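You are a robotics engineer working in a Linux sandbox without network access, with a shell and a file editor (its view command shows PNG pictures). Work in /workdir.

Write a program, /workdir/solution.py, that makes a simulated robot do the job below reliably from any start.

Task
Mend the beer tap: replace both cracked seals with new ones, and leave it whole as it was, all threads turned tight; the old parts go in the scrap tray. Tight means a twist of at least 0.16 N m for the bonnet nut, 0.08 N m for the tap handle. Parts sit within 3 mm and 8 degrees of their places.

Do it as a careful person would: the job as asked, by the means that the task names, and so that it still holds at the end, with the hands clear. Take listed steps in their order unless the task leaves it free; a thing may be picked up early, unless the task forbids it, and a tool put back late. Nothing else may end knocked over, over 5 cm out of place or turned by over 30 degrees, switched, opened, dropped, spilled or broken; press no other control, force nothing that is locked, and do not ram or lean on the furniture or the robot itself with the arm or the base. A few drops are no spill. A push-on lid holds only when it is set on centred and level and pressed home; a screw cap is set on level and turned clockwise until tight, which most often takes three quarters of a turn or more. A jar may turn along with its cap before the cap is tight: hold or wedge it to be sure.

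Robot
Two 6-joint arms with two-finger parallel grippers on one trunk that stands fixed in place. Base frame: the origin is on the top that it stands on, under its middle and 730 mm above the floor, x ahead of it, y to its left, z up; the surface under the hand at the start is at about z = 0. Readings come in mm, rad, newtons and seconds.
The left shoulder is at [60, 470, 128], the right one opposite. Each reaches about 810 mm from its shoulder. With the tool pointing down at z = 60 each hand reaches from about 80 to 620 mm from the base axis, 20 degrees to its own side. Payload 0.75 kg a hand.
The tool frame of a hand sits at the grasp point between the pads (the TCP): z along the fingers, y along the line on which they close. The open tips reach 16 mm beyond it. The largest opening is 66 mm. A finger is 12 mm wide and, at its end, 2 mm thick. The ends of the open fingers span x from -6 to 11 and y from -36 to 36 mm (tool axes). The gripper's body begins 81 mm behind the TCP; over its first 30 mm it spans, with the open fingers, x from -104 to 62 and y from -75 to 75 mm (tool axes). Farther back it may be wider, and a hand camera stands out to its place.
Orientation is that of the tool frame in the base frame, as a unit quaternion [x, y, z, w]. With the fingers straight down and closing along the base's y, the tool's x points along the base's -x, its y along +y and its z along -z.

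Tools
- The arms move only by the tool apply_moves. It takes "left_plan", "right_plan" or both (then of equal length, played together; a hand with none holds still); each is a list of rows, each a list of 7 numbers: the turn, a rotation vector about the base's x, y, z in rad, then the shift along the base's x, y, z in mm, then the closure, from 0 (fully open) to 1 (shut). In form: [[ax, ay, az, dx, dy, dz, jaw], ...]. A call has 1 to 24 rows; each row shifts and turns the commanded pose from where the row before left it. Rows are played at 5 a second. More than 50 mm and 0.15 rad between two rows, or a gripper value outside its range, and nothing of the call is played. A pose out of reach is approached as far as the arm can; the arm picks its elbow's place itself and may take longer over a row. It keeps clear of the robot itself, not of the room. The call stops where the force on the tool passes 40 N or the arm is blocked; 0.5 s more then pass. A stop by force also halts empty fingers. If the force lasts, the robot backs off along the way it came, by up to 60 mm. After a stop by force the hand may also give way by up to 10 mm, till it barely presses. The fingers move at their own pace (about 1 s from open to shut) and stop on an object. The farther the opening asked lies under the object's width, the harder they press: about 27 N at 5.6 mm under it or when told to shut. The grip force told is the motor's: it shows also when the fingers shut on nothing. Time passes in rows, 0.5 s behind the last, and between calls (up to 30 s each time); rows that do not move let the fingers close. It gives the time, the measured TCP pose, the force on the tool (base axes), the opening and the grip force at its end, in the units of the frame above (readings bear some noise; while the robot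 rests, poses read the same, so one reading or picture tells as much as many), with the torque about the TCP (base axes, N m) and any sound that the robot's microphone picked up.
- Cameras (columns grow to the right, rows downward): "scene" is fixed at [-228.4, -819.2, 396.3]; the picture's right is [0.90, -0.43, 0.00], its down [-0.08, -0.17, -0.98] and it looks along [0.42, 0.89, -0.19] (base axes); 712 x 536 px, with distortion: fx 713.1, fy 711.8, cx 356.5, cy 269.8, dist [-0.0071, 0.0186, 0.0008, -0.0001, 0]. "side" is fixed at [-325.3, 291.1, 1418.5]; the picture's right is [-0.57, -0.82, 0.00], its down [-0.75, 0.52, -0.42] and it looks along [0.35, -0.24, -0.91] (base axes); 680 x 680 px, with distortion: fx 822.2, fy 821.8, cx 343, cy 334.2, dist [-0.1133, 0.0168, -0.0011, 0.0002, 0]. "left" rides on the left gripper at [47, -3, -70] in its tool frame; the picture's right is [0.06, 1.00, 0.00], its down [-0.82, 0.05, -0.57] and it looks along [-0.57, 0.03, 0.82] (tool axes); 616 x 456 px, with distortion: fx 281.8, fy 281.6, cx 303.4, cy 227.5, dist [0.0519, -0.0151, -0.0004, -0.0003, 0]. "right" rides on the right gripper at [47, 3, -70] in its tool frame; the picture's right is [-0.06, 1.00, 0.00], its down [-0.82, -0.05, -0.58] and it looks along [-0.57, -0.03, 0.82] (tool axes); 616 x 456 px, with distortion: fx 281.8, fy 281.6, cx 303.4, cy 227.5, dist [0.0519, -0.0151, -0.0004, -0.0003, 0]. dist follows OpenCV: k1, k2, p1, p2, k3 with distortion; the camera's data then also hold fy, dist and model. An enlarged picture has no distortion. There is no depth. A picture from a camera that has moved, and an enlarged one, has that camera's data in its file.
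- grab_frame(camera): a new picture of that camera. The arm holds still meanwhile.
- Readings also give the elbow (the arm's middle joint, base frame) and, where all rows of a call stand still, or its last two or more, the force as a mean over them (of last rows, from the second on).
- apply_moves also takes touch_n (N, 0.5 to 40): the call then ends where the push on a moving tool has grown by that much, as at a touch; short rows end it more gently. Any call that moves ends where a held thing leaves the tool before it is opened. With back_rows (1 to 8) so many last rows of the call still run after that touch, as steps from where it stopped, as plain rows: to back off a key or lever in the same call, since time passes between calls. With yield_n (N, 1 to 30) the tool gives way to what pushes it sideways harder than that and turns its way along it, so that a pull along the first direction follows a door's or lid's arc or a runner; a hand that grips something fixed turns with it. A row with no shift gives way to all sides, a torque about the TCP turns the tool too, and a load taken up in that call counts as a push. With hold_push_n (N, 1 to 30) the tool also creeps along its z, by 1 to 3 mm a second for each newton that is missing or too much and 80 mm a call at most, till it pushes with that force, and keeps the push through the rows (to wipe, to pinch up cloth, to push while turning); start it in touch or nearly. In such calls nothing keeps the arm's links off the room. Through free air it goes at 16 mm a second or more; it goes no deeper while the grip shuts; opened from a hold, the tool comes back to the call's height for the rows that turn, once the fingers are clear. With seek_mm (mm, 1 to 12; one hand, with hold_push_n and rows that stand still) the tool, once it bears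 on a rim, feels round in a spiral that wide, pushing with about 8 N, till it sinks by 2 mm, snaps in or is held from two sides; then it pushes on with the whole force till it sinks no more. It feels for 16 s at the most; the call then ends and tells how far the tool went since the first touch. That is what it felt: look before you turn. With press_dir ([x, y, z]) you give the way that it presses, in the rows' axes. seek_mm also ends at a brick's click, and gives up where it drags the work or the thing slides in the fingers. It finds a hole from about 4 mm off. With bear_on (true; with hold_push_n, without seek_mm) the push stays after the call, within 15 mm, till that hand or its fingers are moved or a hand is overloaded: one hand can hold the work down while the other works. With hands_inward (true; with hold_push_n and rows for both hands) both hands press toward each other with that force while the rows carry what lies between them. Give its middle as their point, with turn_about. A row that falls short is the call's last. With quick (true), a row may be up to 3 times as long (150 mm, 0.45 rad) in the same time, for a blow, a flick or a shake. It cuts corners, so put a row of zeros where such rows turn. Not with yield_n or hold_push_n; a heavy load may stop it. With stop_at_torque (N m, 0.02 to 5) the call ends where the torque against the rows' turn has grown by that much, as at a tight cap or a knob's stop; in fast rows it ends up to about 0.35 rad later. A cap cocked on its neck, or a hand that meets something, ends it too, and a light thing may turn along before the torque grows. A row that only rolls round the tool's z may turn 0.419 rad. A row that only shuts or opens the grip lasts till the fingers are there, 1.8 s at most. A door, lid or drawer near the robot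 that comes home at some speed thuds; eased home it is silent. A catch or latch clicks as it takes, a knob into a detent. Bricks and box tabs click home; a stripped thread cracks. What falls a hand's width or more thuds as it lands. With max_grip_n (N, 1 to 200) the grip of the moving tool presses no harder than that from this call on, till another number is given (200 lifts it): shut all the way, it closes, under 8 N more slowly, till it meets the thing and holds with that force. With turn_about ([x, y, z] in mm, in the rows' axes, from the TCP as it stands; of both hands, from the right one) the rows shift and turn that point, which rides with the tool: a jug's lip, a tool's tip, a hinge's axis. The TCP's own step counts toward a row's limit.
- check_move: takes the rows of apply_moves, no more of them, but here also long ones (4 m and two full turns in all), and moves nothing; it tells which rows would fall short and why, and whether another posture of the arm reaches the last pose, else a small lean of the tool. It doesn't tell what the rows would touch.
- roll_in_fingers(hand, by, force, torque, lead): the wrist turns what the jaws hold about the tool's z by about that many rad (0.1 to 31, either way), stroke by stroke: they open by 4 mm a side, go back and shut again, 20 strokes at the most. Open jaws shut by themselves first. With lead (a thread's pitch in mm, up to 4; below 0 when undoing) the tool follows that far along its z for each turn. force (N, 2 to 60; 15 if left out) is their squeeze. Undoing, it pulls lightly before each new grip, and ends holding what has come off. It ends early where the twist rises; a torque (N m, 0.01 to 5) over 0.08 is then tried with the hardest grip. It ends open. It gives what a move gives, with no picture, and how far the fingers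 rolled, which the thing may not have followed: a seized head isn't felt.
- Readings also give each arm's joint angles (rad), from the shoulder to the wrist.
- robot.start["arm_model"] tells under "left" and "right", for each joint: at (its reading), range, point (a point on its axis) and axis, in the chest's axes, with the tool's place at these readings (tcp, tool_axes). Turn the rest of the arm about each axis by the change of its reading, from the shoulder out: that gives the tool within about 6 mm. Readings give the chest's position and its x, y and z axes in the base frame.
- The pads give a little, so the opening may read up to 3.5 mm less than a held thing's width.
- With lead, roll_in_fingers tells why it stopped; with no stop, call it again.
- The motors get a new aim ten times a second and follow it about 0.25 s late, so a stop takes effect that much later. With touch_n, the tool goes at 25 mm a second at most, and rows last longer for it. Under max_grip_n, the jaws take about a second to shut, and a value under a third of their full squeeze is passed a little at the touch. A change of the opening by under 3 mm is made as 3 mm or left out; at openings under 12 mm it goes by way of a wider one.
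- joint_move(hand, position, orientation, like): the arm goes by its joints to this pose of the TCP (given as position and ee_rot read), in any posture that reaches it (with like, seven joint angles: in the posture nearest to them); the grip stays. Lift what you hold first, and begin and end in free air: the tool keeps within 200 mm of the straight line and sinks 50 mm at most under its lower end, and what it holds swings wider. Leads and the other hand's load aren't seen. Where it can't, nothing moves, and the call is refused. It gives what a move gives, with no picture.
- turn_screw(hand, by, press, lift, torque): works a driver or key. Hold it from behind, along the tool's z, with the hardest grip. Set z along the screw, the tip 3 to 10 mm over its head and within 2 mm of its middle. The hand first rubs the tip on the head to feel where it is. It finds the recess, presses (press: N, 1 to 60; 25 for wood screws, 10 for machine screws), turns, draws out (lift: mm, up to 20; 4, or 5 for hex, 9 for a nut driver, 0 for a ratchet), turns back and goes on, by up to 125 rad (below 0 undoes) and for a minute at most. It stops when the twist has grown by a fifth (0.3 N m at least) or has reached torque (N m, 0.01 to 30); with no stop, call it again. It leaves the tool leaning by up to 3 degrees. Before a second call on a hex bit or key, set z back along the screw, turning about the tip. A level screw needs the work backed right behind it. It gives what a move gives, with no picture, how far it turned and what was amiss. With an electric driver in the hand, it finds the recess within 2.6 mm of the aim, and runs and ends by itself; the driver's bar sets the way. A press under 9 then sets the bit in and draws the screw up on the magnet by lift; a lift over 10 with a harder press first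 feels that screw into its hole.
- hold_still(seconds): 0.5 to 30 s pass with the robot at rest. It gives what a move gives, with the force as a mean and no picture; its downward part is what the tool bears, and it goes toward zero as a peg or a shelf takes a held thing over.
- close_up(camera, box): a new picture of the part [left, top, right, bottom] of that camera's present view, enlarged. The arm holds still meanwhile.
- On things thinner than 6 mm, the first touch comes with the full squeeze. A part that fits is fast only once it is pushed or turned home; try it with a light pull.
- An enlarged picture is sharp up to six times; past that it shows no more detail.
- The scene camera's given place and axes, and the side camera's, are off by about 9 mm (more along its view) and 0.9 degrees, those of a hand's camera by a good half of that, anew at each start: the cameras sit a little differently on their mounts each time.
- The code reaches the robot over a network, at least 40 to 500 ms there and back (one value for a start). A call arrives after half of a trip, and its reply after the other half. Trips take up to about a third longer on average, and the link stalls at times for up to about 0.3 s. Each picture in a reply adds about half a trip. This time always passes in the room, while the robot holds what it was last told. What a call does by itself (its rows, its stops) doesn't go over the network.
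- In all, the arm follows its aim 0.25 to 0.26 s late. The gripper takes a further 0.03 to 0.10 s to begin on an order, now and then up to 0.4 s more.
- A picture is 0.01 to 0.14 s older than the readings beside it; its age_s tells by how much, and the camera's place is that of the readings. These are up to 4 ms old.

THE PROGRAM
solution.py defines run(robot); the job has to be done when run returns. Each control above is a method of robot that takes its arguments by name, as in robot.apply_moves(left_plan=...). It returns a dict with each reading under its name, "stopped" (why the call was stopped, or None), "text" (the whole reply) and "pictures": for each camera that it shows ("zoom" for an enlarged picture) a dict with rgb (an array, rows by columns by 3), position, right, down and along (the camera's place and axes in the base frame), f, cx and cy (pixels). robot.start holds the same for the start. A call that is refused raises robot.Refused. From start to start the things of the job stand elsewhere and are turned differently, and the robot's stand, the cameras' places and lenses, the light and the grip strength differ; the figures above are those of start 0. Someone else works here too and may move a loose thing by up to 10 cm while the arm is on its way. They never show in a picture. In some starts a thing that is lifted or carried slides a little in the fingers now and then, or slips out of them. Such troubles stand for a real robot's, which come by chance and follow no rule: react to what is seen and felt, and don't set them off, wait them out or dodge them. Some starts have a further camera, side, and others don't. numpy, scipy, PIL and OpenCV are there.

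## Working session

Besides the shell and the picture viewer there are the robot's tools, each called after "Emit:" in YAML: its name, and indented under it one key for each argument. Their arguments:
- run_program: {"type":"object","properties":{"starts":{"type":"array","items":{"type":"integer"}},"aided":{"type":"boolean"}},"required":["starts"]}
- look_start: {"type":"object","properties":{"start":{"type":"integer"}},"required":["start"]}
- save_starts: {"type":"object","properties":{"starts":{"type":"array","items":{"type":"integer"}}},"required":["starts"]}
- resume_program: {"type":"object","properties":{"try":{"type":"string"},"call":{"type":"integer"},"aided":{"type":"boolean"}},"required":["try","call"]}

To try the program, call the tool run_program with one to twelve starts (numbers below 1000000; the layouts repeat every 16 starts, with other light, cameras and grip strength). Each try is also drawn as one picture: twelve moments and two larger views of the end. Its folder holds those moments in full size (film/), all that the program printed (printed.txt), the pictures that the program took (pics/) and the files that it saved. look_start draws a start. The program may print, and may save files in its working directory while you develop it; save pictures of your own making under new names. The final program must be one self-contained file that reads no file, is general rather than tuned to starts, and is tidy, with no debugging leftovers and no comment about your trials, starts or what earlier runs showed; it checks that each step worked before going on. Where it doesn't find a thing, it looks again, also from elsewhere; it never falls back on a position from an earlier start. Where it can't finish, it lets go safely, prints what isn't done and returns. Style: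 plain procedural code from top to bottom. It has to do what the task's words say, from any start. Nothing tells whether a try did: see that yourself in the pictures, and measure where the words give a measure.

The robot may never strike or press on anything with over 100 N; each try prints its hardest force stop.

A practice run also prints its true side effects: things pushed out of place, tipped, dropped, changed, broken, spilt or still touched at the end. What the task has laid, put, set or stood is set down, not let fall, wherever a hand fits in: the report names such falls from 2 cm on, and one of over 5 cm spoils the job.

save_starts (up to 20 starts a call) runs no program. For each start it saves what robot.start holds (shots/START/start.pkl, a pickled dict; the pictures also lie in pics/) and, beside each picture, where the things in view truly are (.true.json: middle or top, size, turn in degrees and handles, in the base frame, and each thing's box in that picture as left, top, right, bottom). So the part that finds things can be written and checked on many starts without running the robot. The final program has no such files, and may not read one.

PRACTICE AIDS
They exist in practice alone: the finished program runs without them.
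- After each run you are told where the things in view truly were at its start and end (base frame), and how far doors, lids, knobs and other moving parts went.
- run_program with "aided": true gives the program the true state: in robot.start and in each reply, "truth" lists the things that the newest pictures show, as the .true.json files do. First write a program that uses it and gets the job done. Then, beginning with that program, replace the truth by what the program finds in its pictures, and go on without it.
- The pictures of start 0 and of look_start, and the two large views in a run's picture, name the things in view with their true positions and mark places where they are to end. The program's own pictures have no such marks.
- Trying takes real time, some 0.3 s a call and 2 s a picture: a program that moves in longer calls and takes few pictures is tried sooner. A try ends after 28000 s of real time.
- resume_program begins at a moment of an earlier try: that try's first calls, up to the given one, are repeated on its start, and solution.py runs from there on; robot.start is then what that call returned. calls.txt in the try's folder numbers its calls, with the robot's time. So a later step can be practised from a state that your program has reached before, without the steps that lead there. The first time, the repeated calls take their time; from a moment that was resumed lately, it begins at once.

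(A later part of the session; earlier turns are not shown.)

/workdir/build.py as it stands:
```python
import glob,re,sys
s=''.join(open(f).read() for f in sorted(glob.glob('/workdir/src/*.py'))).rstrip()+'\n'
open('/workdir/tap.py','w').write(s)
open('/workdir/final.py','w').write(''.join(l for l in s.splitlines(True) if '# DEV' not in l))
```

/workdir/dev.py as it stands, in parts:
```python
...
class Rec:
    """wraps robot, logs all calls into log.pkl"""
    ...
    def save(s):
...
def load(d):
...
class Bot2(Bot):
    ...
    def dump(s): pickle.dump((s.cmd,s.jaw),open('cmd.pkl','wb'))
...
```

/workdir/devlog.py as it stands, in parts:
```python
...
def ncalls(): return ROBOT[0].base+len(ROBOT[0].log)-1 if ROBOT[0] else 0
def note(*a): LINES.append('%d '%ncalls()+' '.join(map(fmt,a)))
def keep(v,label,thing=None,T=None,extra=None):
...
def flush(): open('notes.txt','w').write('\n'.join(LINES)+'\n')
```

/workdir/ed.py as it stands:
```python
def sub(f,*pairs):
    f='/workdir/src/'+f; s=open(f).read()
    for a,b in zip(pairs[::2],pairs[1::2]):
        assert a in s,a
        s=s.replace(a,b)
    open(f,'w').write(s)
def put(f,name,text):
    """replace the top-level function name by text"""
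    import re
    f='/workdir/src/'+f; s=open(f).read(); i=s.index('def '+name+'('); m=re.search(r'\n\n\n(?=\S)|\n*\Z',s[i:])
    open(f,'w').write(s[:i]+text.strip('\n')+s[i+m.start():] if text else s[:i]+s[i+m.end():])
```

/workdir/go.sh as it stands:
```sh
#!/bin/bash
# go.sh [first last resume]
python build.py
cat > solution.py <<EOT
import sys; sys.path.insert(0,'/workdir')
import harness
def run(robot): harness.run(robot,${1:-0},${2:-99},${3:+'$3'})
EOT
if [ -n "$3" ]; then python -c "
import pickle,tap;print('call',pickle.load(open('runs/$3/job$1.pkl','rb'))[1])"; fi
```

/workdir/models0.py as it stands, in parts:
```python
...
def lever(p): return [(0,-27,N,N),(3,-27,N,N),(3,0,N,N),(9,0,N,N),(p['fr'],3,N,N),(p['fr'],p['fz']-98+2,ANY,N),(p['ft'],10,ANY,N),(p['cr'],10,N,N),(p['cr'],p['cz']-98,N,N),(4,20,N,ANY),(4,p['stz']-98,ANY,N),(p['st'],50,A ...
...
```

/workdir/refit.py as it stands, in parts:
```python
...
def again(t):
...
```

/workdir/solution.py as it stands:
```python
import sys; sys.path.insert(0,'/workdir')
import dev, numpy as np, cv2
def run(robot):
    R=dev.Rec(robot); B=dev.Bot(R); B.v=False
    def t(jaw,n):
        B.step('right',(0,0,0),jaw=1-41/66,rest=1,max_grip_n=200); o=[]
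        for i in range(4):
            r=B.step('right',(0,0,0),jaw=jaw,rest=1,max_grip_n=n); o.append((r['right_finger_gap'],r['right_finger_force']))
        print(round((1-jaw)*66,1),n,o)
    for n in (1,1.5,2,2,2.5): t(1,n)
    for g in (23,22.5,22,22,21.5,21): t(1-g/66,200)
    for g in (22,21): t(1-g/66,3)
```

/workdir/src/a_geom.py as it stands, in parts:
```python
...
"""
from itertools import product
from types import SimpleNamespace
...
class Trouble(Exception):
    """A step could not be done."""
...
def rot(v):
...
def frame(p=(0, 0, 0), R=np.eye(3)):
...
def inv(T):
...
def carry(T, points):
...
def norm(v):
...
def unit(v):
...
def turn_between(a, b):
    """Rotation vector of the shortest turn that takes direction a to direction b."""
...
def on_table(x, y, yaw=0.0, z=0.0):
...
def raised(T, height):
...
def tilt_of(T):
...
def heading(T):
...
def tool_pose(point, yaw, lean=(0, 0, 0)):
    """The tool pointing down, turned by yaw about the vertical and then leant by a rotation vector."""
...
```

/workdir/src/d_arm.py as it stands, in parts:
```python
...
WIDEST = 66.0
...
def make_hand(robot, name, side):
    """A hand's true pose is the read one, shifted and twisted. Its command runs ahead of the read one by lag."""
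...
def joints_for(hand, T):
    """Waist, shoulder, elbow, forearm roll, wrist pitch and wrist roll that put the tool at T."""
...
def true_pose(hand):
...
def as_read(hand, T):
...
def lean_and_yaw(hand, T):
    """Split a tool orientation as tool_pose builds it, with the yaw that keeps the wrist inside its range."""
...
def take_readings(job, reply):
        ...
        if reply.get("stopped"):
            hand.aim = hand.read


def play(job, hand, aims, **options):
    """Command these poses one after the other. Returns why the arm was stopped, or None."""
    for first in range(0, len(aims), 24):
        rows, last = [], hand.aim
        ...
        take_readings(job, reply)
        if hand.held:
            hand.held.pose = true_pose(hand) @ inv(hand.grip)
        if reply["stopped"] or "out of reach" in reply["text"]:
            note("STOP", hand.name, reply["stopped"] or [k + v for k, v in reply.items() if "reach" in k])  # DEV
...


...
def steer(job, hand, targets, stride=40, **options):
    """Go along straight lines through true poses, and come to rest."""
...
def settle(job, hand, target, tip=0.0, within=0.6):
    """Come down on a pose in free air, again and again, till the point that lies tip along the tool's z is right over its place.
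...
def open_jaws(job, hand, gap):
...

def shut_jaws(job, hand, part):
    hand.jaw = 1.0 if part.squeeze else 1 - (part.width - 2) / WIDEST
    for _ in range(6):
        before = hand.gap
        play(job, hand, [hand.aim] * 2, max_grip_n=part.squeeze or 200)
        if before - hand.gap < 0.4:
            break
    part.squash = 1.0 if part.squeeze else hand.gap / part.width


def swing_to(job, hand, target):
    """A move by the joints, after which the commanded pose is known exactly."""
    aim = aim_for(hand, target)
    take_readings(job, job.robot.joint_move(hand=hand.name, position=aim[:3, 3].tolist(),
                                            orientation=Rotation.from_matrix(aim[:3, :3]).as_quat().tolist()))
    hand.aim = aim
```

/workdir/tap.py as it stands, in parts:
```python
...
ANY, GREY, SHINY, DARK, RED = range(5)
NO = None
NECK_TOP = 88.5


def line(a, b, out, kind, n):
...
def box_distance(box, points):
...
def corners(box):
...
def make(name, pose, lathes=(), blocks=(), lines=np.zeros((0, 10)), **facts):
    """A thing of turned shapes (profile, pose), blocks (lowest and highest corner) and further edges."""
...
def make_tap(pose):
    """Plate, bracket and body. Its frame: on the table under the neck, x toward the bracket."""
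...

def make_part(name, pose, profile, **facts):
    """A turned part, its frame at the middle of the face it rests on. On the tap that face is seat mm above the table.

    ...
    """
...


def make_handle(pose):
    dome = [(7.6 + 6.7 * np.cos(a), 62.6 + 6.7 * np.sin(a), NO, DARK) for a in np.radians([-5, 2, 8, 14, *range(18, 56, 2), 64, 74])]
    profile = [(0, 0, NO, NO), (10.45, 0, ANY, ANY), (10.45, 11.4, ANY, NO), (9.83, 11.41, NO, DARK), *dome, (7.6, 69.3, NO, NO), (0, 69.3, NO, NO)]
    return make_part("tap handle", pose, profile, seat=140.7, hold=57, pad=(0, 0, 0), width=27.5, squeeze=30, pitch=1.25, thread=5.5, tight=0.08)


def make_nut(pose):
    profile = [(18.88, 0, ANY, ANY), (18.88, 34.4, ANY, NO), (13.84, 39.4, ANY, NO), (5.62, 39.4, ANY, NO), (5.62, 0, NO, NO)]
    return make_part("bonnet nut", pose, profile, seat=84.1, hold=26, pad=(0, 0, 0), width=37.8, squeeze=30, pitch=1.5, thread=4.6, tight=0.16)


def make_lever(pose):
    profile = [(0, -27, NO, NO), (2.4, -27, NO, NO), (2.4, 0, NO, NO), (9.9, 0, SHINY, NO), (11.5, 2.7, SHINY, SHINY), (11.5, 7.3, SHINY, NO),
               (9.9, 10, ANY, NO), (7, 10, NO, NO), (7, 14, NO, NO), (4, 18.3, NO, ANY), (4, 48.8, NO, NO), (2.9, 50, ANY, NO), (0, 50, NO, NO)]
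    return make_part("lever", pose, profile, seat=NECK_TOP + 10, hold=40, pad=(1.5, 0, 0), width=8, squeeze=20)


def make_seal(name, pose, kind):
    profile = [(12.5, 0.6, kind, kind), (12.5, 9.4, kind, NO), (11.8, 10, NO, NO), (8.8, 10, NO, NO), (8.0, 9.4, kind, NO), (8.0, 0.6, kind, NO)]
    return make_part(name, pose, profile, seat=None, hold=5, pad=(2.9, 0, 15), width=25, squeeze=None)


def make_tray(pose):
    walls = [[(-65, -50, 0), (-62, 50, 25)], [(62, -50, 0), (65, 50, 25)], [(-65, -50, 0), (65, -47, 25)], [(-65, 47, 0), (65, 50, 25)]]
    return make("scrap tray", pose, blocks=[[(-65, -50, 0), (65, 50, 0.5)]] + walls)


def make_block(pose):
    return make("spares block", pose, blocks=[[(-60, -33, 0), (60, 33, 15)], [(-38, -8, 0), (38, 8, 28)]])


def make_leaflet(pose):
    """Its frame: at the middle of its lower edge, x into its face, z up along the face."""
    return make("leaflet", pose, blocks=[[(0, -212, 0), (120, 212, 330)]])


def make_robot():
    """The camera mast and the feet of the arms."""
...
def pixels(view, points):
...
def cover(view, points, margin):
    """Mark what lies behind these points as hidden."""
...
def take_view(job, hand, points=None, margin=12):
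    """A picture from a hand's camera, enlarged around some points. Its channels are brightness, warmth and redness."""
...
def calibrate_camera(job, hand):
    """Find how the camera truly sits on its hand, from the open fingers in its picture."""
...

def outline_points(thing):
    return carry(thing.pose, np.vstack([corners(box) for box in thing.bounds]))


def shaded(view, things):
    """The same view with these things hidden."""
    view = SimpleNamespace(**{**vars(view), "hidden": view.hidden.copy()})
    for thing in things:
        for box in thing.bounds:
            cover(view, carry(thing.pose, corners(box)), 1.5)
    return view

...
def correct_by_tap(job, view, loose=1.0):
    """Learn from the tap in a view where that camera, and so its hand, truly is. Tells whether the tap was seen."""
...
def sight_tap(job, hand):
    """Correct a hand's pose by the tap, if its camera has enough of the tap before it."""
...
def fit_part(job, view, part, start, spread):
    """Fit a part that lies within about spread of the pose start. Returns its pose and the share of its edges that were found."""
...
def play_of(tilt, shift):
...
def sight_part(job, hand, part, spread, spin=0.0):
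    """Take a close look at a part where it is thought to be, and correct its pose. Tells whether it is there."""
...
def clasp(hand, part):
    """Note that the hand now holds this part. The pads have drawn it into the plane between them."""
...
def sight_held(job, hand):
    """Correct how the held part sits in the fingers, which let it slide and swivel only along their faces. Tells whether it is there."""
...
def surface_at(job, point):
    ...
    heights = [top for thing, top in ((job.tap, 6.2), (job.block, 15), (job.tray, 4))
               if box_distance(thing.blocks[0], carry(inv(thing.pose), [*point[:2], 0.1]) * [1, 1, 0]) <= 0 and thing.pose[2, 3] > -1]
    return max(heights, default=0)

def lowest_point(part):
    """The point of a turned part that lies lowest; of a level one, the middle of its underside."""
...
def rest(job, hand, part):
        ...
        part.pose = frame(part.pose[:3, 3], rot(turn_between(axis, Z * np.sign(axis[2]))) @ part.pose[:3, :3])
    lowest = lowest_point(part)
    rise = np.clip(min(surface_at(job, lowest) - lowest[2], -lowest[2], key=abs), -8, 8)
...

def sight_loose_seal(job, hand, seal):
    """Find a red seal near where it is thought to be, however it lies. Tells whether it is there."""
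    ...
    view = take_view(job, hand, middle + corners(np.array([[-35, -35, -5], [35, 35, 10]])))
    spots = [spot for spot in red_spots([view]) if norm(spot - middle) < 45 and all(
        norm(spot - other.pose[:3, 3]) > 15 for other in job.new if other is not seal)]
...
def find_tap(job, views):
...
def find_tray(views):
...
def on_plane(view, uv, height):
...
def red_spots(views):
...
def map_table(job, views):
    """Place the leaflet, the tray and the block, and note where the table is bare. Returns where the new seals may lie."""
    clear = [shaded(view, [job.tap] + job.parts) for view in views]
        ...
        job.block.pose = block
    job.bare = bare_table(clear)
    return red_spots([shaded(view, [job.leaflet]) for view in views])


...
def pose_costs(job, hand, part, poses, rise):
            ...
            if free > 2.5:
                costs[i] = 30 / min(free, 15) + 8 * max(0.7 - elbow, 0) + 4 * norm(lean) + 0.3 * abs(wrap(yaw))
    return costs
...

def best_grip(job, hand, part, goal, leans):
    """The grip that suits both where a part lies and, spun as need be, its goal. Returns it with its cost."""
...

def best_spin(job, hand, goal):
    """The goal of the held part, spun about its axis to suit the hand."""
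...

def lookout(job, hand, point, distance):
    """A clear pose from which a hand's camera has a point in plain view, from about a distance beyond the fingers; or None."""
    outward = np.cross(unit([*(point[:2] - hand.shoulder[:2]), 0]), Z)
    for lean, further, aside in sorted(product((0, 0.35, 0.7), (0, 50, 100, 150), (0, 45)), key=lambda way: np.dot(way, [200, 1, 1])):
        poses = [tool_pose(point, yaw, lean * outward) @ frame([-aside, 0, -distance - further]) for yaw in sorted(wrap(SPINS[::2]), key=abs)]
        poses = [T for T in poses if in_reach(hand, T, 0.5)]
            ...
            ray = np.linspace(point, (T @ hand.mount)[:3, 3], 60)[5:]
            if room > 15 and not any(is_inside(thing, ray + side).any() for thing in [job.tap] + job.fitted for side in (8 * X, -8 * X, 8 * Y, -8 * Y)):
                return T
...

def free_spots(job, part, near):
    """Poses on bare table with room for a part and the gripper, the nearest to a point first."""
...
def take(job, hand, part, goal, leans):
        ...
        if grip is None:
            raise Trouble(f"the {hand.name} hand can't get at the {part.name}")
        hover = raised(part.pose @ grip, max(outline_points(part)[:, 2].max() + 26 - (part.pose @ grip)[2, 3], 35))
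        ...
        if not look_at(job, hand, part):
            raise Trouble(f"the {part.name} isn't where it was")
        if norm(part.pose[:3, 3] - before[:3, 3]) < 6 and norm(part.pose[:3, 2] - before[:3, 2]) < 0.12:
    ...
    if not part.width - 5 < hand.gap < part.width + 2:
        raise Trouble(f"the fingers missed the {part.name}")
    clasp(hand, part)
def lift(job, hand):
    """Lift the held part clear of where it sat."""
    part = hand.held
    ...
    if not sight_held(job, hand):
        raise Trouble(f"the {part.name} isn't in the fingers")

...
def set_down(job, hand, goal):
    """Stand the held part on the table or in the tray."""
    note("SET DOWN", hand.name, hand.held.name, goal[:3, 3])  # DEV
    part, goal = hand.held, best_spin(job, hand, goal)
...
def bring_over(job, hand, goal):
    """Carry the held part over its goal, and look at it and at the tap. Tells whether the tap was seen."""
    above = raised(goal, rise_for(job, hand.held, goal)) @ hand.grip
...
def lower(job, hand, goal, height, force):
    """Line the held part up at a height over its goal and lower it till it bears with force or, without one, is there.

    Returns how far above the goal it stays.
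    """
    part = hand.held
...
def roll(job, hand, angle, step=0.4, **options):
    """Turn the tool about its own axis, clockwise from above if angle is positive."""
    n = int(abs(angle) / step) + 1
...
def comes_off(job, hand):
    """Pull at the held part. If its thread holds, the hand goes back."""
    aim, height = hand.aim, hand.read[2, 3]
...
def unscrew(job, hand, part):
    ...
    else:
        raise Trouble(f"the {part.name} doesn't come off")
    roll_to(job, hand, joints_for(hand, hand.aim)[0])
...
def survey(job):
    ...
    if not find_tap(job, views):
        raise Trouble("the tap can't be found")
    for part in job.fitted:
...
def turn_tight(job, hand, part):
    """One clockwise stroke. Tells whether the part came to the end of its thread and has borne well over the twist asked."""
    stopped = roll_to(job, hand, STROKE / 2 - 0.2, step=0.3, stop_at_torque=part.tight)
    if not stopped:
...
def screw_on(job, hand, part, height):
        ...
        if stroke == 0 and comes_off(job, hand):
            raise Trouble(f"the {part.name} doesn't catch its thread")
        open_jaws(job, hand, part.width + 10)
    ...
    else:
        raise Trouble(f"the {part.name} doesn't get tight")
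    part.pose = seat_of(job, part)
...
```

```bash
cd /workdir; cp -r src src_ctx4; cat > tmp/e1.py <<'EOT'
import sys; sys.path.insert(0,'/workdir')
from ed import *
put('b_things.py','make_part','') if False else None
f='a_geom.py'
import re
s=open('src/a_geom.py').read()+open('src/b_things.py').read()
print('make_part' in open('src/b_things.py').read())
f='b_things.py'
put(f,'make_part','''
def make_part(name, profile, **facts):
    """A turned part, its frame at the middle of the face it rests on. On the tap that face is seat mm above the table.

    It is gripped hold mm above that face, where it is width wide, by the point pad of the tool, with a force of squeeze;
    a soft part has none and is gripped by closing to just under its width. Loose, it may lie at any of its tilts.
    """
    return make(name, NOWHERE, [(profile, frame())], **facts)
''')
sub(f,'NECK_TOP = 88.5\n','NECK_TOP = 88.5\nNOWHERE = frame(-2000 * Z)\n',
 'def make_handle(pose):','def make_handle():',
 'return make_part("tap handle", pose, profile, seat=140.7, hold=57, pad=(0, 0, 0), width=27.5, squeeze=30, pitch=1.25, thread=5.5, tight=0.08)',
 'return make_part("tap handle", profile, looks=DARK, tilts=(0, 1.5), seat=140.7, hold=57, pad=(0, 0, 0), width=27.5, squeeze=30,\n                     thread=5.5, tight=0.08)',
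 'def make_nut(pose):','def make_nut():',
 'return make_part("bonnet nut", pose, profile, seat=84.1, hold=26, pad=(0, 0, 0), width=37.8, squeeze=30, pitch=1.5, thread=4.6, tight=0.16)',
 'return make_part("bonnet nut", profile, looks=SHINY, tilts=(0, np.pi / 2, np.pi), seat=84.1, hold=26, pad=(0, 0, 0), width=37.8, squeeze=30,\n                     thread=4.6, tight=0.16)',
 'def make_lever(pose):','def make_lever():',
 'return make_part("lever", pose, profile, seat=NECK_TOP + 10,','return make_part("lever", profile, looks=SHINY, tilts=(1.35, 1.75), seat=NECK_TOP + 10,',
 'def make_seal(name, pose, kind):','def make_seal(name, kind, seat, hold, squeeze):',
 'return make_part(name, pose, profile, seat=None, hold=5, pad=(2.9, 0, 15), width=25, squeeze=None)',
 'return make_part(name, profile, looks=kind, tilts=(0, 0.55, np.pi / 2), seat=seat, hold=hold, pad=(2.9, 0, 15), width=25, squeeze=squeeze)',
 'def make_tray(pose):','def make_tray():','make("scrap tray", pose,','make("scrap tray", NOWHERE,',
 'def make_block(pose):','def make_block():','make("spares block", pose,','make("spares block", NOWHERE,',
 'def make_leaflet(pose):','def make_leaflet():','make("leaflet", pose,','make("leaflet", NOWHERE,')

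f='d_arm.py'
sub(f,'''            hand.aim = hand.read
            return reply["stopped"] or "out of reach"
''','''            hand.aim = hand.read
            if hand.held and "left the tool" in reply["text"]:
                part, hand.held = hand.held, None
                raise Trouble(f"the {part.name} has slipped out of the fingers")
            return reply["stopped"] or "out of reach"
''')
put(f,'shut_jaws','''
def shut_jaws(job, hand, part):
    hand.jaw = 1.0
    for _ in range(6):
        before = hand.gap
        play(job, hand, [hand.aim] * 2, max_grip_n=part.squeeze)
        if before - hand.gap < 0.4:
            break


def pinch(job, hand, part):
    """Close on a soft ring just enough to hold it, so that it stays nearly round. The jaws land only roughly where they are sent."""
    wanted = ask = part.width - 3.6
    for _ in range(6):
        open_jaws(job, hand, part.width + 8)
        open_jaws(job, hand, ask)
        note("   pinch", ask, hand.gap)  # DEV
        if abs(hand.gap - wanted) < 0.9:
            break
        ask += 0.3 * np.sign(wanted - hand.gap)
    part.squash = min((hand.gap + 1.2) / part.width, 1)
''')

f='e_see.py'
put(f,'lowest_point','''
def middle_of(part):
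    return carry(part.pose, part.bounds[0].mean(0))


def lowest_point(part, pose):
    """The point of a turned part that lies lowest; of a level one, the middle of its underside."""
    axis = pose[:3, 2]
    downhill = unit(axis * axis[2] - Z) * (abs(axis[2]) < 0.99)
    return min((pose[:3, 3] + z * axis + r * downhill for r, z, _, _ in part.lathes[0][0]), key=lambda point: point[2])
''')
sub(f,'lowest = lowest_point(part)','lowest = lowest_point(part, part.pose)')
put(f,'sight_loose_seal','''
def resting_poses(job, part, view, uv):
    """The ways in which a part may lie with its middle at a pixel of a view."""
    for tilt in part.tilts:
        for yaw in np.radians(np.arange(0, 360, 30)) if 0 < tilt < np.pi else [0]:
            T = frame(R=rot(yaw * Z) @ rot(tilt * Y)) @ frame(-part.bounds[0].mean(0))
            lowest = lowest_point(part, T)
            height = surface_at(job, on_plane(view, uv, -lowest[2]) + lowest) - lowest[2]
            yield frame(on_plane(view, uv, height)) @ T


def sight_loose(job, hand, part):
    """Find a loose part near where it is thought to be, however it lies. Tells whether it is there."""
    view = take_view(job, hand, middle_of(part) + 1.4 * (outline_points(part) - middle_of(part)), 50)
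    T, share = fit_part(job, view, part, part.pose, play_of(0.1, 4))
    shares = [share]  # DEV
    if share < 0.8:
        spots = [spot for spot in spots_of(job, [view], part) if norm(spot - middle_of(part)) < 60]
        starts = resting_poses(job, part, view, pixels(view, min(spots, key=lambda spot: norm(spot - middle_of(part))))) if spots else []
        fits = [fit_part(job, view, part, start, play_of(0.2, 4)) for start in starts]
        shares += [f[1] for f in fits]  # DEV
        T, share = max([(T, share)] + fits, key=lambda fit: fit[1] - 0.03 * tilt_of(fit[0]))
    fit_part(job, view, part, T, play_of(0.01, 0.2)); keep(view, "loose %.2f" % share, part, T)  # DEV
    note("   loose", part.name, round(share, 2), T[:3, 3], round(np.degrees(tilt_of(T))), "".join(str(min(int(10 * s), 9)) for s in shares))  # DEV
    if share < 0.5:
        return False
    part.pose = T
    rest(job, hand, part)
    return True
''')
put(f,'red_spots','''
def spots_of(job, views, part):
    """Places on the table where something of a part's colour shows that is no other known thing, the largest first."""
    known = [other for other in job.parts if other is not part and other.looks == part.looks]
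    known += [job.leaflet] + [job.tap, job.block, job.tray, job.robot_body] * (part.looks == SHINY) + [job.robot_body] * (part.looks == DARK)
    spots = []
    for view in views:
        brightness, warmth, redness = cv2.split(view.channels)
        like = {RED: (redness > 0.55) & (redness > 0.7 * warmth), DARK: (brightness < 0.45) & (warmth < 0.15),
                SHINY: (brightness > 0.3) & (warmth < 0.3)}[part.looks] & (shaded(view, known).hidden == 0)
        _, _, stats, centres = cv2.connectedComponentsWithStats(cv2.morphologyEx(like.astype(np.uint8), cv2.MORPH_CLOSE, np.ones((5, 5))))
        for area, uv in zip(stats[1:, cv2.CC_STAT_AREA], centres[1:]):
            point = on_plane(view, uv, 8)
            area = area * (carry(inv(view.pose), point)[2] / view.f) ** 2
            if 40 < area < 3000 and np.all((point > TABLE[0, 0])[:2] & (point < TABLE[-1, -1])[:2]):
                spots.append((area, point))
    places = []
    for _, point in sorted(spots, key=lambda spot: -spot[0]):
        if all(norm(point - place) > 23 for place in places):
            places.append(point)
    return places
''')
sub(f,'''    for thing in things:
        for box in thing.bounds:
            cover(view, carry(thing.pose, corners(box)), 1.5)
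''','''    for thing in filter(is_placed, things):
        for box in thing.bounds:
            cover(view, carry(thing.pose, corners(box)), 1.5)
''','def outline_points(thing):','def is_placed(thing):\n    return thing.pose is not NOWHERE\n\n\ndef outline_points(thing):',
'<= 0 and thing.pose[2, 3] > -1]','<= 0 and is_placed(thing)]',
'''    """Place the leaflet, the tray and the block, and note where the table is bare. Returns where the new seals may lie."""''',
'''    """Place the leaflet, the tray and the block, and note where the table is bare."""''',
'''    job.bare = bare_table(clear)
    return red_spots([shaded(view, [job.leaflet]) for view in views])
''','''    job.bare = bare_table(clear)
''',
'''    if hand.held:
        hand.held.pose = true_pose(hand) @ inv(hand.grip)
    view.rgb''','''    if hand.held:
        hand.held.pose = true_pose(hand) @ inv(hand.grip)
    view.rgb''')

f='f_plan.py'
sub(f,'+ 4 * norm(lean) +','+ 7 * norm(lean) +')
put(f,'best_grip','''
def best_grip(job, hand, part, goals, leans):
    """The grip that suits both where a part lies and, spun as need be, one of its goals. Returns it with its cost."""
    best = None, np.inf
    for lean in leans:
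        grips = [grip_on(part, spin, lean) for spin in SPINS]
        costs = pose_costs(job, hand, part, [part.pose @ grip for grip in grips], rise_for(job, part, part.pose))
        if goals and costs.min() < best[1]:
            costs += pose_costs(job, hand, part, [goal @ grip for goal in goals for grip in grips], rise_for(job, part, goals[0])).min()
        if costs.min() < best[1]:
            best = grips[costs.argmin()], costs.min()
    return best
''')
put(f,'best_spin','''
def best_goal(job, hand, goals):
    """The first goal at which the hand can well put the held part, or else the best, spun about its axis to suit the hand."""
    best = None, np.inf
    for goal in goals:
        spun = [goal @ frame(R=rot(spin * Z)) for spin in SPINS]
        costs = pose_costs(job, hand, hand.held, [T @ hand.grip for T in spun], rise_for(job, hand.held, goal))
        if costs.min() < best[1]:
            best = spun[costs.argmin()], costs.min()
        if best[1] < 5 + 7 * tilt_of(hand.grip @ frame(R=rot(np.pi * X))):
            break
    if best[0] is None:
        raise Trouble(f"there is no way to bring the {hand.held.name} to its place")
    return best[0]
''')
sub(f,'def lookout(job, hand, point, distance):','def lookout(job, hand, point, screens):',
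 '"""A clear pose from which a hand\'s camera has a point in plain view, from about a distance beyond the fingers; or None."""',
 '"""A clear pose near a point from which a hand\'s camera sees it past all of the screens; or None."""',
 '-distance - further]','-60 - further]','for thing in [job.tap] + job.fitted for side in','for thing in screens for side in')
put(f,'free_spots','''
def free_spots(job, part, hands, near):
    """Poses on bare table at which each of these hands has room to work on a part, the nearest to a point first."""
    cells, bare = TABLE[::4, ::4].reshape(-1, 3), job.bare[::4, ::4].ravel()
    room = np.min([bare + 20, norm(cells - job.tap.pose[:3, 3]) - 50, cells[:, 0] - 55], 0)
    for thing in [job.tap, job.leaflet, job.tray, job.block] + [other for other in job.parts if other is not part]:
        distance = np.min([box_distance(box, carry(inv(thing.pose), cells + 10 * Z)) for box in thing.bounds], 0)
        room = np.minimum(room, distance - 12 * (thing in job.parts or thing is job.leaflet))
    order = np.argsort(norm(cells[:, :2] - near[:2]) - 4 * np.minimum(room, 60))
    for cell in cells[order[room[order] > 42]]:
        poses = [frame(cell) @ grip_on(part, spin, 0) for spin in SPINS[::2]]
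        if all(pose_costs(job, hand, part, poses, 45).min() < 7 for hand in hands):
            yield frame(cell)


def tray_spots(job):
    return [job.tray.pose @ frame([x, y, 4]) for y in (0, 12, -12) for x in (24, -24, 0, 36, -36)
            if all(norm(carry(job.tray.pose, [x, y, 9]) - middle_of(part)) > 34 for part in job.parts)]
''')
put(f,'free_spot','')
sub('a_geom.py','from itertools import product','from itertools import islice, product')
EOT
python tmp/e1.py
cat > src/g_job.py <<'EOT'
# ---------------------------------------------------------------- looking for things
def seat_of(job, part):
    return raised(job.tap.pose, part.seat)


def is_seated(job, part):
    return part in job.fitted and norm(middle_of(part) - carry(seat_of(job, part), part.bounds[0].mean(0))) < 2.5 and tilt_of(part.pose) < 0.12


def is_scrapped(job, part):
    return box_distance(job.tray.blocks[0], carry(inv(job.tray.pose), middle_of(part) * [1, 1, 0])) <= 0 and middle_of(part)[2] < 25


def look_at(job, hand, part):
    """Correct the hand's pose by the tap, then the part's. Tells whether the part is about where it is thought to be."""
    sight_tap(job, hand)
    return sight_part(job, hand, part, play_of(0.06, 2)) if part in job.fitted else sight_loose(job, hand, part)


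def inspect(job, part):
    """Go and look at a part with a free hand. Tells whether it is there."""
    point = carry(part.pose, part.hold * Z)
    for hand in sorted(job.hands, key=lambda hand: norm(hand.shoulder - point)):
        pose = None if hand.held else lookout(job, hand, point, [] if part in job.fitted else [job.tap] + job.fitted)
        if pose is not None:
            open_jaws(job, hand, WIDEST)
            travel(job, hand, pose)
            return look_at(job, hand, part)
    return False


def sweep(job, yaw):
    """Views of the whole table from high above it."""
    views = []
    for hand in job.hands:
        for x in (50, 140, 230, 320):
            travel(job, hand, tool_pose([x, hand.side * 170, 335], hand.side * yaw))
            if hand.mount is None:
                calibrate_camera(job, hand)
            views.append(take_view(job, hand))
    return views


def steady(job, views):
    """Correct the poses of views by the tap, where they show it."""
    for view in views:
        view.pose = frame(view.read[:3, 3] + view.hand.shift, view.hand.twist @ view.read[:3, :3]) @ view.hand.mount
        if not correct_by_tap(job, view, 1.5):
            correct_by_tap(job, view, 4)
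    return views


def try_spots(job, part, views):
    """Inspect the places where views show something like a loose part. Tells whether it was found."""
    for spot in spots_of(job, views, part)[:4]:
        note("   spot", spot)  # DEV
        part.pose = frame(spot * [1, 1, 0])
        if inspect(job, part):
            return True
    part.pose = NOWHERE
    return False


def find(job, part):
    """Look for a part where it was last, on the tap or off it, and then all over the table."""
    note("FIND", part.name)  # DEV
    last = middle_of(part)
    job.fitted = [other for other in job.fitted if other is not part]
    if is_placed(part):
        if norm(last[:2] - job.tap.pose[:2, 3]) < 25:
            job.fitted.append(part)
            part.pose = seat_of(job, part)
            if inspect(job, part):
                return
            job.fitted.remove(part)
        part.pose = frame([*last[:2], surface_at(job, last)])
        if inspect(job, part):
            return
    part.pose = NOWHERE
    for yaw in SWEEPS:
        views = steady(job, sweep(job, yaw))
        map_table(job, views)
        if try_spots(job, part, views):
            return
    raise Trouble(f"the {part.name} can't be found")


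def find_tray_again(job, hand):
    """Look down on the tray; if it isn't there any more, look all over the table."""
    for yaw in (None, *SWEEPS):
        if yaw is not None:
            map_table(job, steady(job, sweep(job, yaw)))
        pose = lookout(job, hand, job.tray.pose[:3, 3] + 90 * Z, []) if is_placed(job.tray) else None
        if pose is not None:
            travel(job, hand, pose)
            view = take_view(job, hand)
            seen = find_tray([view])
            note("   tray", seen is not None and seen[:3, 3] - job.tray.pose[:3, 3]); keep(view, "tray", job.tray, seen)  # DEV
            if seen is not None:
                job.tray.pose = seen
                return
    raise Trouble("the scrap tray can't be found")


def survey(job):
    """Find the tap, what stands around it, and both new seals."""
    for yaw in SWEEPS:
        views = sweep(job, yaw)
        if find_tap(job, views):
            break
    else:
        raise Trouble("the tap can't be found")
    for part in job.fitted:
        part.pose = seat_of(job, part)
    map_table(job, steady(job, views))
    for seal in job.new:
        if not try_spots(job, seal, views):
            find(job, seal)
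    note("SURVEY", job.tap.pose[:3, 3], np.degrees(heading(job.tap.pose)), [s.pose[:2, 3].round() for s in job.new])  # DEV


# ---------------------------------------------------------------- taking and placing
SWEEPS = (0, -np.pi / 2, np.pi / 2)
UPRIGHT = (0,)
LEANS = np.radians([0, 8, -8, 16, -16, 24, -24, 32, -32])


def take(job, hand, part, goals, leans):
    """Grip a part so that it can be brought to one of the goals."""
    note("TAKE", hand.name, part.name)  # DEV
    open_jaws(job, hand, max(opening_for(part), 50))
    for _ in range(4):
        grip, cost = best_grip(job, hand, part, goals, leans)
        if grip is None:
            raise Trouble(f"the {hand.name} hand can't get at the {part.name}")
        rise = max(outline_points(part)[:, 2].max() + 26 - (part.pose @ grip)[2, 3], 35)
        note("   grip", cost, np.degrees(np.r_[lean_and_yaw(hand, part.pose @ grip)]))  # DEV
        travel(job, hand, raised(part.pose @ grip, rise))
        before = part.pose
        if not look_at(job, hand, part):
            raise Trouble(f"the {part.name} isn't where it was")
        if norm(part.pose[:3, 3] - before[:3, 3]) < 6 and norm(part.pose[:3, 2] - before[:3, 2]) < 0.12:
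            part.pose = frame(part.pose[:3, 3], rot(turn_between(before[:3, 2], part.pose[:3, 2])) @ before[:3, :3])
            break
    else:
        raise Trouble(f"the {part.name} can't be made out")
    open_jaws(job, hand, opening_for(part))
    steer(job, hand, [raised(part.pose @ grip, rise)], 15)
    settle(job, hand, raised(part.pose @ grip, 10), part.pad[2], 2)
    if part in job.fitted:
        sight_tap(job, hand)
    sight_part(job, hand, part, play_of(0.02, 1.5))
    if part in job.old and is_seated(job, part):
        part.pose = frame(seat_of(job, part)[:3, 3], on_table(0, 0, heading(part.pose))[:3, :3])
    settle(job, hand, part.pose @ grip, part.pad[2])
    (shut_jaws if part.squeeze else pinch)(job, hand, part)
    note("   gap", hand.gap)  # DEV
    if not part.width - 6 < hand.gap < part.width + 2:
        raise Trouble(f"the fingers missed the {part.name}")
    clasp(hand, part)


def check_held(job, hand):
    if not sight_held(job, hand):
        part, hand.held = hand.held, None
        raise Trouble(f"the {part.name} isn't in the fingers")


def lift(job, hand):
    """Lift the held part clear of where it sat."""
    part = hand.held
    steer(job, hand, [raised(true_pose(hand), rise_for(job, part, part.pose) + 8)], 10)
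    job.fitted = [other for other in job.fitted if other is not part]
    check_held(job, hand)


def let_go(job, hand, part):
    open_jaws(job, hand, part.width + 12)
    here = true_pose(hand)
    steer(job, hand, [raised(here, max(outline_points(part)[:, 2].max() + 32 - here[2, 3], 30))], 15)


def bring_over(job, hand, goal):
    """Carry the held part over its goal, and look at it and at the tap. Tells whether the tap was seen."""
    above = raised(goal, rise_for(job, hand.held, goal)) @ hand.grip
    travel(job, hand, above)
    settle(job, hand, above, within=2)
    check_held(job, hand)
    return sight_tap(job, hand)


def lower(job, hand, goal, height, force):
    """Line the held part up at a height over its goal and lower it till it bears with force or, without one, is there.

    Returns how far above the goal it stays.
    """
    part = hand.held
    settle(job, hand, raised(goal, height) @ hand.grip, carry(inv(hand.grip), part.bounds[0][0, 2] * Z)[2], 0.5 if height > 8 else 1.5)
    free = hand.push
    for step in np.arange(2, -16, -1.5):
        steer(job, hand, [raised(goal, step) @ hand.grip], 4)
        note("   down", step, part.pose[:3, 3] - goal[:3, 3], hand.push - free)  # DEV
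        if hand.push > free + (force or 4) or not force and part.pose[2, 3] < goal[2, 3] + 0.7:
            break
    return part.pose[2, 3] - goal[2, 3]


def set_down(job, hand, goals):
    """Stand the held part on the table or in the tray."""
    part, goal = hand.held, best_goal(job, hand, goals)
    note("SET DOWN", hand.name, hand.held.name, goal[:3, 3])  # DEV
    bring_over(job, hand, goal)
    is_seal = part in job.old + job.new
    lower(job, hand, raised(goal, 3 * is_seal), 8, 0 if is_seal else 4)
    part.pose = frame([*part.pose[:2, 3], goal[2, 3]], goal[:3, :3])
    let_go(job, hand, part)
    if not look_at(job, hand, part):
        raise Trouble(f"the {part.name} isn't where it was put")


def put_aside(job, hand):
    set_down(job, hand, islice(free_spots(job, hand.held, [hand], job.tap.pose[:3, 3] + hand.side * 60 * Y), 60))


def best_hand(job, part, goals, leans):
    """The free hand that can best bring a part to one of its goals, and at what cost."""
    return min(((hand, best_grip(job, hand, part, goals, leans)[1] + 0.3 * hand.side) for hand in job.hands if not hand.held),
               key=lambda choice: choice[1])


def hand_over(job, part, taker):
    """Have a loose part put where a hand can well reach it."""
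    spots = list(islice(free_spots(job, part, job.hands, (job.tap.pose[:3, 3] + part.pose[:3, 3] + taker.side * 100 * Y) / 2), 8))
    hand, _ = best_hand(job, part, spots[:1], LEANS)
    take(job, hand, part, spots[:1], LEANS)
    lift(job, hand)
    set_down(job, hand, spots)


def fetch(job, part, goals, leans):
    """Pick a part up with the hand that can best bring it to one of its goals. Returns that hand."""
    hand, cost = best_hand(job, part, goals, leans)
    if np.isinf(cost):
        hand_over(job, part, min(job.hands, key=lambda hand: norm(hand.shoulder - goals[0][:3, 3])))
        hand, cost = best_hand(job, part, goals, leans)
    take(job, hand, part, goals, leans)
    lift(job, hand)
    return hand


# ---------------------------------------------------------------- threads
STROKE = 5.6


def roll(job, hand, angle, step=0.4, **options):
    """Turn the tool about its own axis, clockwise from above if angle is positive."""
    n = int(abs(angle) / step) + 1
    return play(job, hand, [hand.aim @ frame(R=rot(angle * (i + 1) / n * Z)) for i in range(n)], **options)


def roll_to(job, hand, wrist, **options):
    return roll(job, hand, wrist - joints_for(hand, hand.aim)[5], **options)


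def regrip(job, hand, part, wrist):
    """Let go of a part on its thread, roll the wrist back and grip it again."""
    grip = hand.grip
    open_jaws(job, hand, part.width + 10)
    roll_to(job, hand, wrist)
    shut_jaws(job, hand, part)
    hand.held, hand.grip = part, grip


def comes_off(job, hand):
    """Pull at the held part. If its thread holds, the hand goes back."""
    aim, height = hand.aim, hand.read[2, 3]
    for pull in (13, 17, 21, 25):
        play(job, hand, [raised(aim, pull)] * 3)
        note("   pull", pull, hand.read[2, 3] - height, hand.push, hand.gap)  # DEV
        if hand.read[2, 3] - height > 7:
            return True
        if hand.push < -16:
            break
    play(job, hand, [aim] * 2)
    return False


def turn_tight(job, hand, part):
    """One clockwise stroke. Tells whether the part came to the end of its thread and has borne well over the twist asked."""
    if not roll_to(job, hand, STROKE / 2 - 0.2, step=0.3, stop_at_torque=part.tight):
        return False
    twists = []
    for _ in range(6):
        roll(job, hand, 0.06)
        twists.append(hand.moment)
    note("   twists", np.array(twists) * 100)  # DEV
    return np.median(twists[-3:]) > part.tight + 0.15


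# ---------------------------------------------------------------- the steps
def unscrew(job, part):
    if part not in job.fitted:
        return
    hand, _ = best_hand(job, part, [], UPRIGHT)
    take(job, hand, part, [], UPRIGHT)
    for stroke in range(12):
        if comes_off(job, hand):
            break
        regrip(job, hand, part, STROKE / 2)
        roll_to(job, hand, -STROKE / 2, **({"stop_at_torque": 0.45} if stroke else {}))
    else:
        raise Trouble(f"the {part.name} doesn't come off")
    roll_to(job, hand, joints_for(hand, hand.aim)[0])
    lift(job, hand)
    put_aside(job, hand)


def scrap(job, seal):
    hand = job.hands[1]
    if is_scrapped(job, seal):
        return
    if best_grip(job, hand, seal, [], LEANS)[0] is None:
        hand_over(job, seal, hand)
    find_tray_again(job, hand)
    take(job, hand, seal, tray_spots(job)[:5], LEANS)
    lift(job, hand)
    set_down(job, hand, tray_spots(job))
    if not is_scrapped(job, seal):
        raise Trouble(f"the {seal.name} isn't in the tray")


def lay_ready(job, seal):
    """The left hand is to hold the lever, so the right one has to reach the seal that goes under it."""
    left, right = job.hands
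    other, seat = job.new[1], [seat_of(job, seal)]
    costs = [best_grip(job, right, spare, seat, LEANS)[1] for spare in job.new]
    note("   right costs", costs)  # DEV
    if min(costs) > 16:
        costs = [100 + best_grip(job, left, spare, [], LEANS)[1] for spare in job.new]
    if costs[1] < costs[0]:
        seal.pose, other.pose = other.pose, seal.pose
    if min(costs) > 16:
        hand_over(job, seal, right)


def draw_lever(job, lever):
    left = job.hands[0]
    if lever in job.fitted:
        take(job, left, lever, [], LEANS)
        lift(job, left)
    park(job, left)


def fit_seal(job, seal):
    if is_seated(job, seal):
        return
    hand = fetch(job, seal, [seat_of(job, seal)], LEANS)
    goal = best_goal(job, hand, [seat_of(job, seal)])
    bring_over(job, hand, goal)
    lower(job, hand, goal, rise_for(job, seal, goal) - 8 if job.lever in job.fitted else 9, 0)
    seal.pose = goal
    job.fitted.append(seal)
    let_go(job, hand, seal)
    if not (look_at(job, hand, seal) and is_seated(job, seal)):
        raise Trouble(f"the {seal.name} isn't in its seat")


def fit_lever(job, lever):
    if is_seated(job, lever):
        return
    goal = seat_of(job, lever)
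    hand = next((hand for hand in job.hands if hand.held is lever), None) or fetch(job, lever, [goal], LEANS)
    bring_over(job, hand, goal)
    if lower(job, hand, goal, 31, 3) > 3:
        raise Trouble("the lever doesn't go in")
    lever.pose = goal
    job.fitted.append(lever)
    let_go(job, hand, lever)
    if not (look_at(job, hand, lever) and is_seated(job, lever)):
        raise Trouble("the lever isn't in its seat")


def screw_on(job, part):
    goal = raised(seat_of(job, part), part.thread)
    if part in job.fitted:
        hand, _ = best_hand(job, part, [], UPRIGHT)
        take(job, hand, part, [], UPRIGHT)
        regrip(job, hand, part, -STROKE / 2)
    else:
        hand = fetch(job, part, [goal], UPRIGHT)
        goal = goal @ frame(R=rot((joints_for(hand, as_read(hand, goal @ hand.grip))[5] + STROKE / 2) * Z))
        bring_over(job, hand, goal)
        if lower(job, hand, goal, 34 if part is job.nut else 11, 5) > 4:
            raise Trouble(f"the {part.name} doesn't go down on its thread")
    for stroke in range(10):
        if turn_tight(job, hand, part):
            break
        if stroke == 0 and comes_off(job, hand):
            raise Trouble(f"the {part.name} doesn't catch its thread")
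        regrip(job, hand, part, -STROKE / 2)
    else:
        raise Trouble(f"the {part.name} doesn't get tight")
    part.pose = seat_of(job, part)
    job.fitted = [other for other in job.fitted if other is not part] + [part]
    let_go(job, hand, part)
    if not (look_at(job, hand, part) and is_seated(job, part)):
        raise Trouble(f"the {part.name} isn't in its seat")


# ---------------------------------------------------------------- the job
def begin(robot):
    job = SimpleNamespace(robot=robot, hands=[make_hand(robot, "left", 1), make_hand(robot, "right", -1)], robot_body=make_robot(),
                          tap=make_tap(NOWHERE), leaflet=make_leaflet(), tray=make_tray(), block=make_block(),
                          handle=make_handle(), nut=make_nut(), lever=make_lever())
    job.old = [make_seal("lower cracked seal", DARK, NECK_TOP, 6.5, 12), make_seal("upper cracked seal", DARK, NECK_TOP + 20, 5, 12)]
    job.new = [make_seal("lower new seal", RED, NECK_TOP, 4.5, None), make_seal("upper new seal", RED, NECK_TOP + 20, 4.5, None)]
    job.fitted = [job.handle, job.nut, job.lever] + job.old
    job.parts = job.fitted + job.new
    take_readings(job, robot.start)
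    for hand in job.hands:
        swing_to(job, hand, tool_pose([200, hand.side * 380, 340], 0))
        hand.parked = True
    return job


def steps_of(job):
    return [("unscrew the tap handle", unscrew, job.handle),
            ("unscrew the bonnet nut", unscrew, job.nut),
            ("scrap the upper cracked seal", scrap, job.old[1]),
            ("lay a new seal ready", lay_ready, job.new[0]),
            ("draw the lever out", draw_lever, job.lever),
            ("scrap the lower cracked seal", scrap, job.old[0]),
            ("fit the lower new seal", fit_seal, job.new[0]),
            ("put the lever back", fit_lever, job.lever),
            ("fit the upper new seal", fit_seal, job.new[1]),
            ("screw the bonnet nut tight", screw_on, job.nut),
            ("screw the tap handle tight", screw_on, job.handle)]


def recover(job, part):
    """After a mishap, get the hands clear, and find out where the part in work is."""
    for hand in job.hands:
        if not hand.held:
            open_jaws(job, hand, max(hand.gap, part.width + 12))
            steer(job, hand, [raised(true_pose(hand), np.clip(300 - hand.read[2, 3], 0, 50))], 15)
        elif hand.held is part:
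            lift(job, hand)
            if part is not job.lever:
                put_aside(job, hand)
            return
    find(job, part)


def persist(job, step, part):
    """Do a step, and after a mishap do it again."""
    for attempt in range(6):
        try:
            if attempt:
                recover(job, part)
            return step(job, part)
        except Trouble as trouble:
            note("TROUBLE", trouble)  # DEV
            print(f"Mishap: {trouble}.")
            last = trouble
    raise last


def give_up(job):
    """Put down what the hands hold, as gently as can be, and take them away."""
    for hand in job.hands:
        try:
            if hand.held:
                lift(job, hand)
                put_aside(job, hand)
        except Trouble as trouble:
            print(f"Mishap: {trouble}.")
        open_jaws(job, hand, WIDEST)


def run(robot):
    job = begin(robot)
    to_do = steps_of(job)
    try:
        survey(job)
        while to_do:
            persist(job, *to_do[0][1:])
            to_do.pop(0)
        for hand in job.hands:
            park(job, hand)
        print("The tap is mended.")
    except Trouble as trouble:
        print(f"Stopped: {trouble}. Not done: {', '.join(name for name, _, _ in to_do) or 'take the hands away'}.")
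        give_up(job)
EOT
cat > harness.py <<'EOT'
import sys,pickle,traceback,json,os
import dev,devlog,tap
from devlog import note
def run(robot,first=0,last=99,resume=None,extra=None):
    robot=dev.Rec(robot); robot.base=0; devlog.ROBOT[0]=robot; devlog.ON[0]=True
    tap.print=lambda *a: None
    try:
        if resume:
            job,robot.base=pickle.load(open(f'/workdir/runs/{resume}/job{first}.pkl','rb')); job.robot=robot; refresh(job)
        else: job=tap.begin(robot)
        steps=[('survey',None,None)]+tap.steps_of(job)
        for i,(name,step,part) in list(enumerate(steps))[first:last]:
            note('==',i,name); tap.persist(job,step,part) if step else tap.survey(job); truth(robot)
            job.robot=None; pickle.dump((job,devlog.ncalls()),open(f'job{i+1}.pkl','wb')); job.robot=robot
        if extra: extra(job)
        elif last>len(steps):
            for h in job.hands: tap.park(job,h)
        print('done',devlog.ncalls())
    except Exception as e:
        note(traceback.format_exc()); print(devlog.ncalls(),[l for l in devlog.LINES if ' == ' in l[:9]][-1:],repr(e), '' if isinstance(e,tap.Trouble) else traceback.format_exc()[-600:])
    finally:
        print(' | '.join(l.replace('TROUBLE the','') for l in devlog.LINES if 'TROUBLE' in l[:14])[:400])
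        robot.save(); devlog.flush()
def truth(robot):
    for n,k,r in robot.log[::-1]:
        if r.get('truth') and n=='close_up':
            note('   TRUTH',str([(t['name'][-6:],*map(int,t['centre']),int(t['yaw']),t.get('tilt')) for t in r['truth'] if 'centre' in t and any(x in t['name'] for x in('handle','lever','nut','seal'))]).replace(', ',',').replace("'",'')); return

def refresh(job):
    class R:
        start={'pictures':{h:{'f':1,'cx':1,'cy':1,'rgb':tap.np.zeros((1,1,3))} for h in('left','right')}}
    tr,sw=tap.take_readings,tap.swing_to; tap.take_readings=tap.swing_to=lambda *a:None
    new=tap.begin(R); tap.take_readings,tap.swing_to=tr,sw
    things=lambda j:[j.tap,j.tray,j.block,j.leaflet,j.robot_body]+j.parts
    for a,b in zip(things(job),things(new)):
        vars(a).update({**vars(b),'pose':tap.NOWHERE if a.pose[2,3]<-1000 else a.pose,'squash':a.squash})
    for k,v in vars(new).items(): vars(job).setdefault(k,v)
    for a,b in zip(job.hands,new.hands):
        for k,v in vars(b).items(): vars(a).setdefault(k,v)
EOT
./go.sh; python -m pyflakes tap.py 2>&1 | head; python -c "import tap"
```

```text
True
python3.13: No module named pyflakes
```

```bash
cd /workdir; python - <<'EOT'
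from ed import *
f='g_job.py'
put(f,'regrip','''
def regrip(job, hand, part, wrist, height):
    """Let go of a part that stands about this high on its thread, roll the wrist back and grip it again."""
    open_jaws(job, hand, part.width + 10)
    roll_to(job, hand, wrist)
    shut_jaws(job, hand, part)
    part.pose = raised(seat_of(job, part), np.clip(height, 0, part.thread))
    clasp(hand, part)
''')
sub(f,'regrip(job, hand, part, STROKE / 2)','regrip(job, hand, part, STROKE / 2, stroke * STROKE_RISE)',
'''        regrip(job, hand, part, -STROKE / 2)
    else:
        hand = fetch''','''        regrip(job, hand, part, -STROKE / 2, part.thread)
    else:
        hand = fetch''',
'''        regrip(job, hand, part, -STROKE / 2)
    else:
        raise''','''        regrip(job, hand, part, -STROKE / 2, part.thread - (stroke + 1) * STROKE_RISE)
    else:
        raise''','STROKE = 5.6\n','STROKE, STROKE_RISE = 5.6, 1.2\n')
EOT
./go.sh; cat > undef.py <<'EOT'
import ast,builtins,sys
t=ast.parse(open(sys.argv[1] if len(sys.argv)>1 else 'final.py').read())
top={n.name for n in t.body if isinstance(n,(ast.FunctionDef,ast.ClassDef))}
for n in t.body:
    if isinstance(n,ast.Assign): top|={x.id for x in ast.walk(n) if isinstance(x,ast.Name) and isinstance(x.ctx,ast.Store)}
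    if isinstance(n,(ast.Import,ast.ImportFrom)): top|={a.asname or a.name for a in n.names}
used=set()
for n in t.body:
    loc={x.id for x in ast.walk(n) if isinstance(x,ast.Name) and isinstance(x.ctx,ast.Store)}|{x.arg for x in ast.walk(n) if isinstance(x,ast.arg)}|{x.name for x in ast.walk(n) if isinstance(x,(ast.ExceptHandler,ast.FunctionDef))}
    ld={x.id for x in ast.walk(n) if isinstance(x,ast.Name) and isinstance(x.ctx,ast.Load)}; used|=ld
    for u in ld-loc-top-set(dir(builtins)): print('undefined',u,'in',getattr(n,'name',n.lineno))
    if isinstance(n,ast.FunctionDef):
        for u in loc-ld-{'_',n.name}: print('unused local',u,'in',n.name)
print('unused top',top-used-{'run'})
EOT
python undef.py
```

```text
unused local cost in take
unused top {'pose_for'}
```

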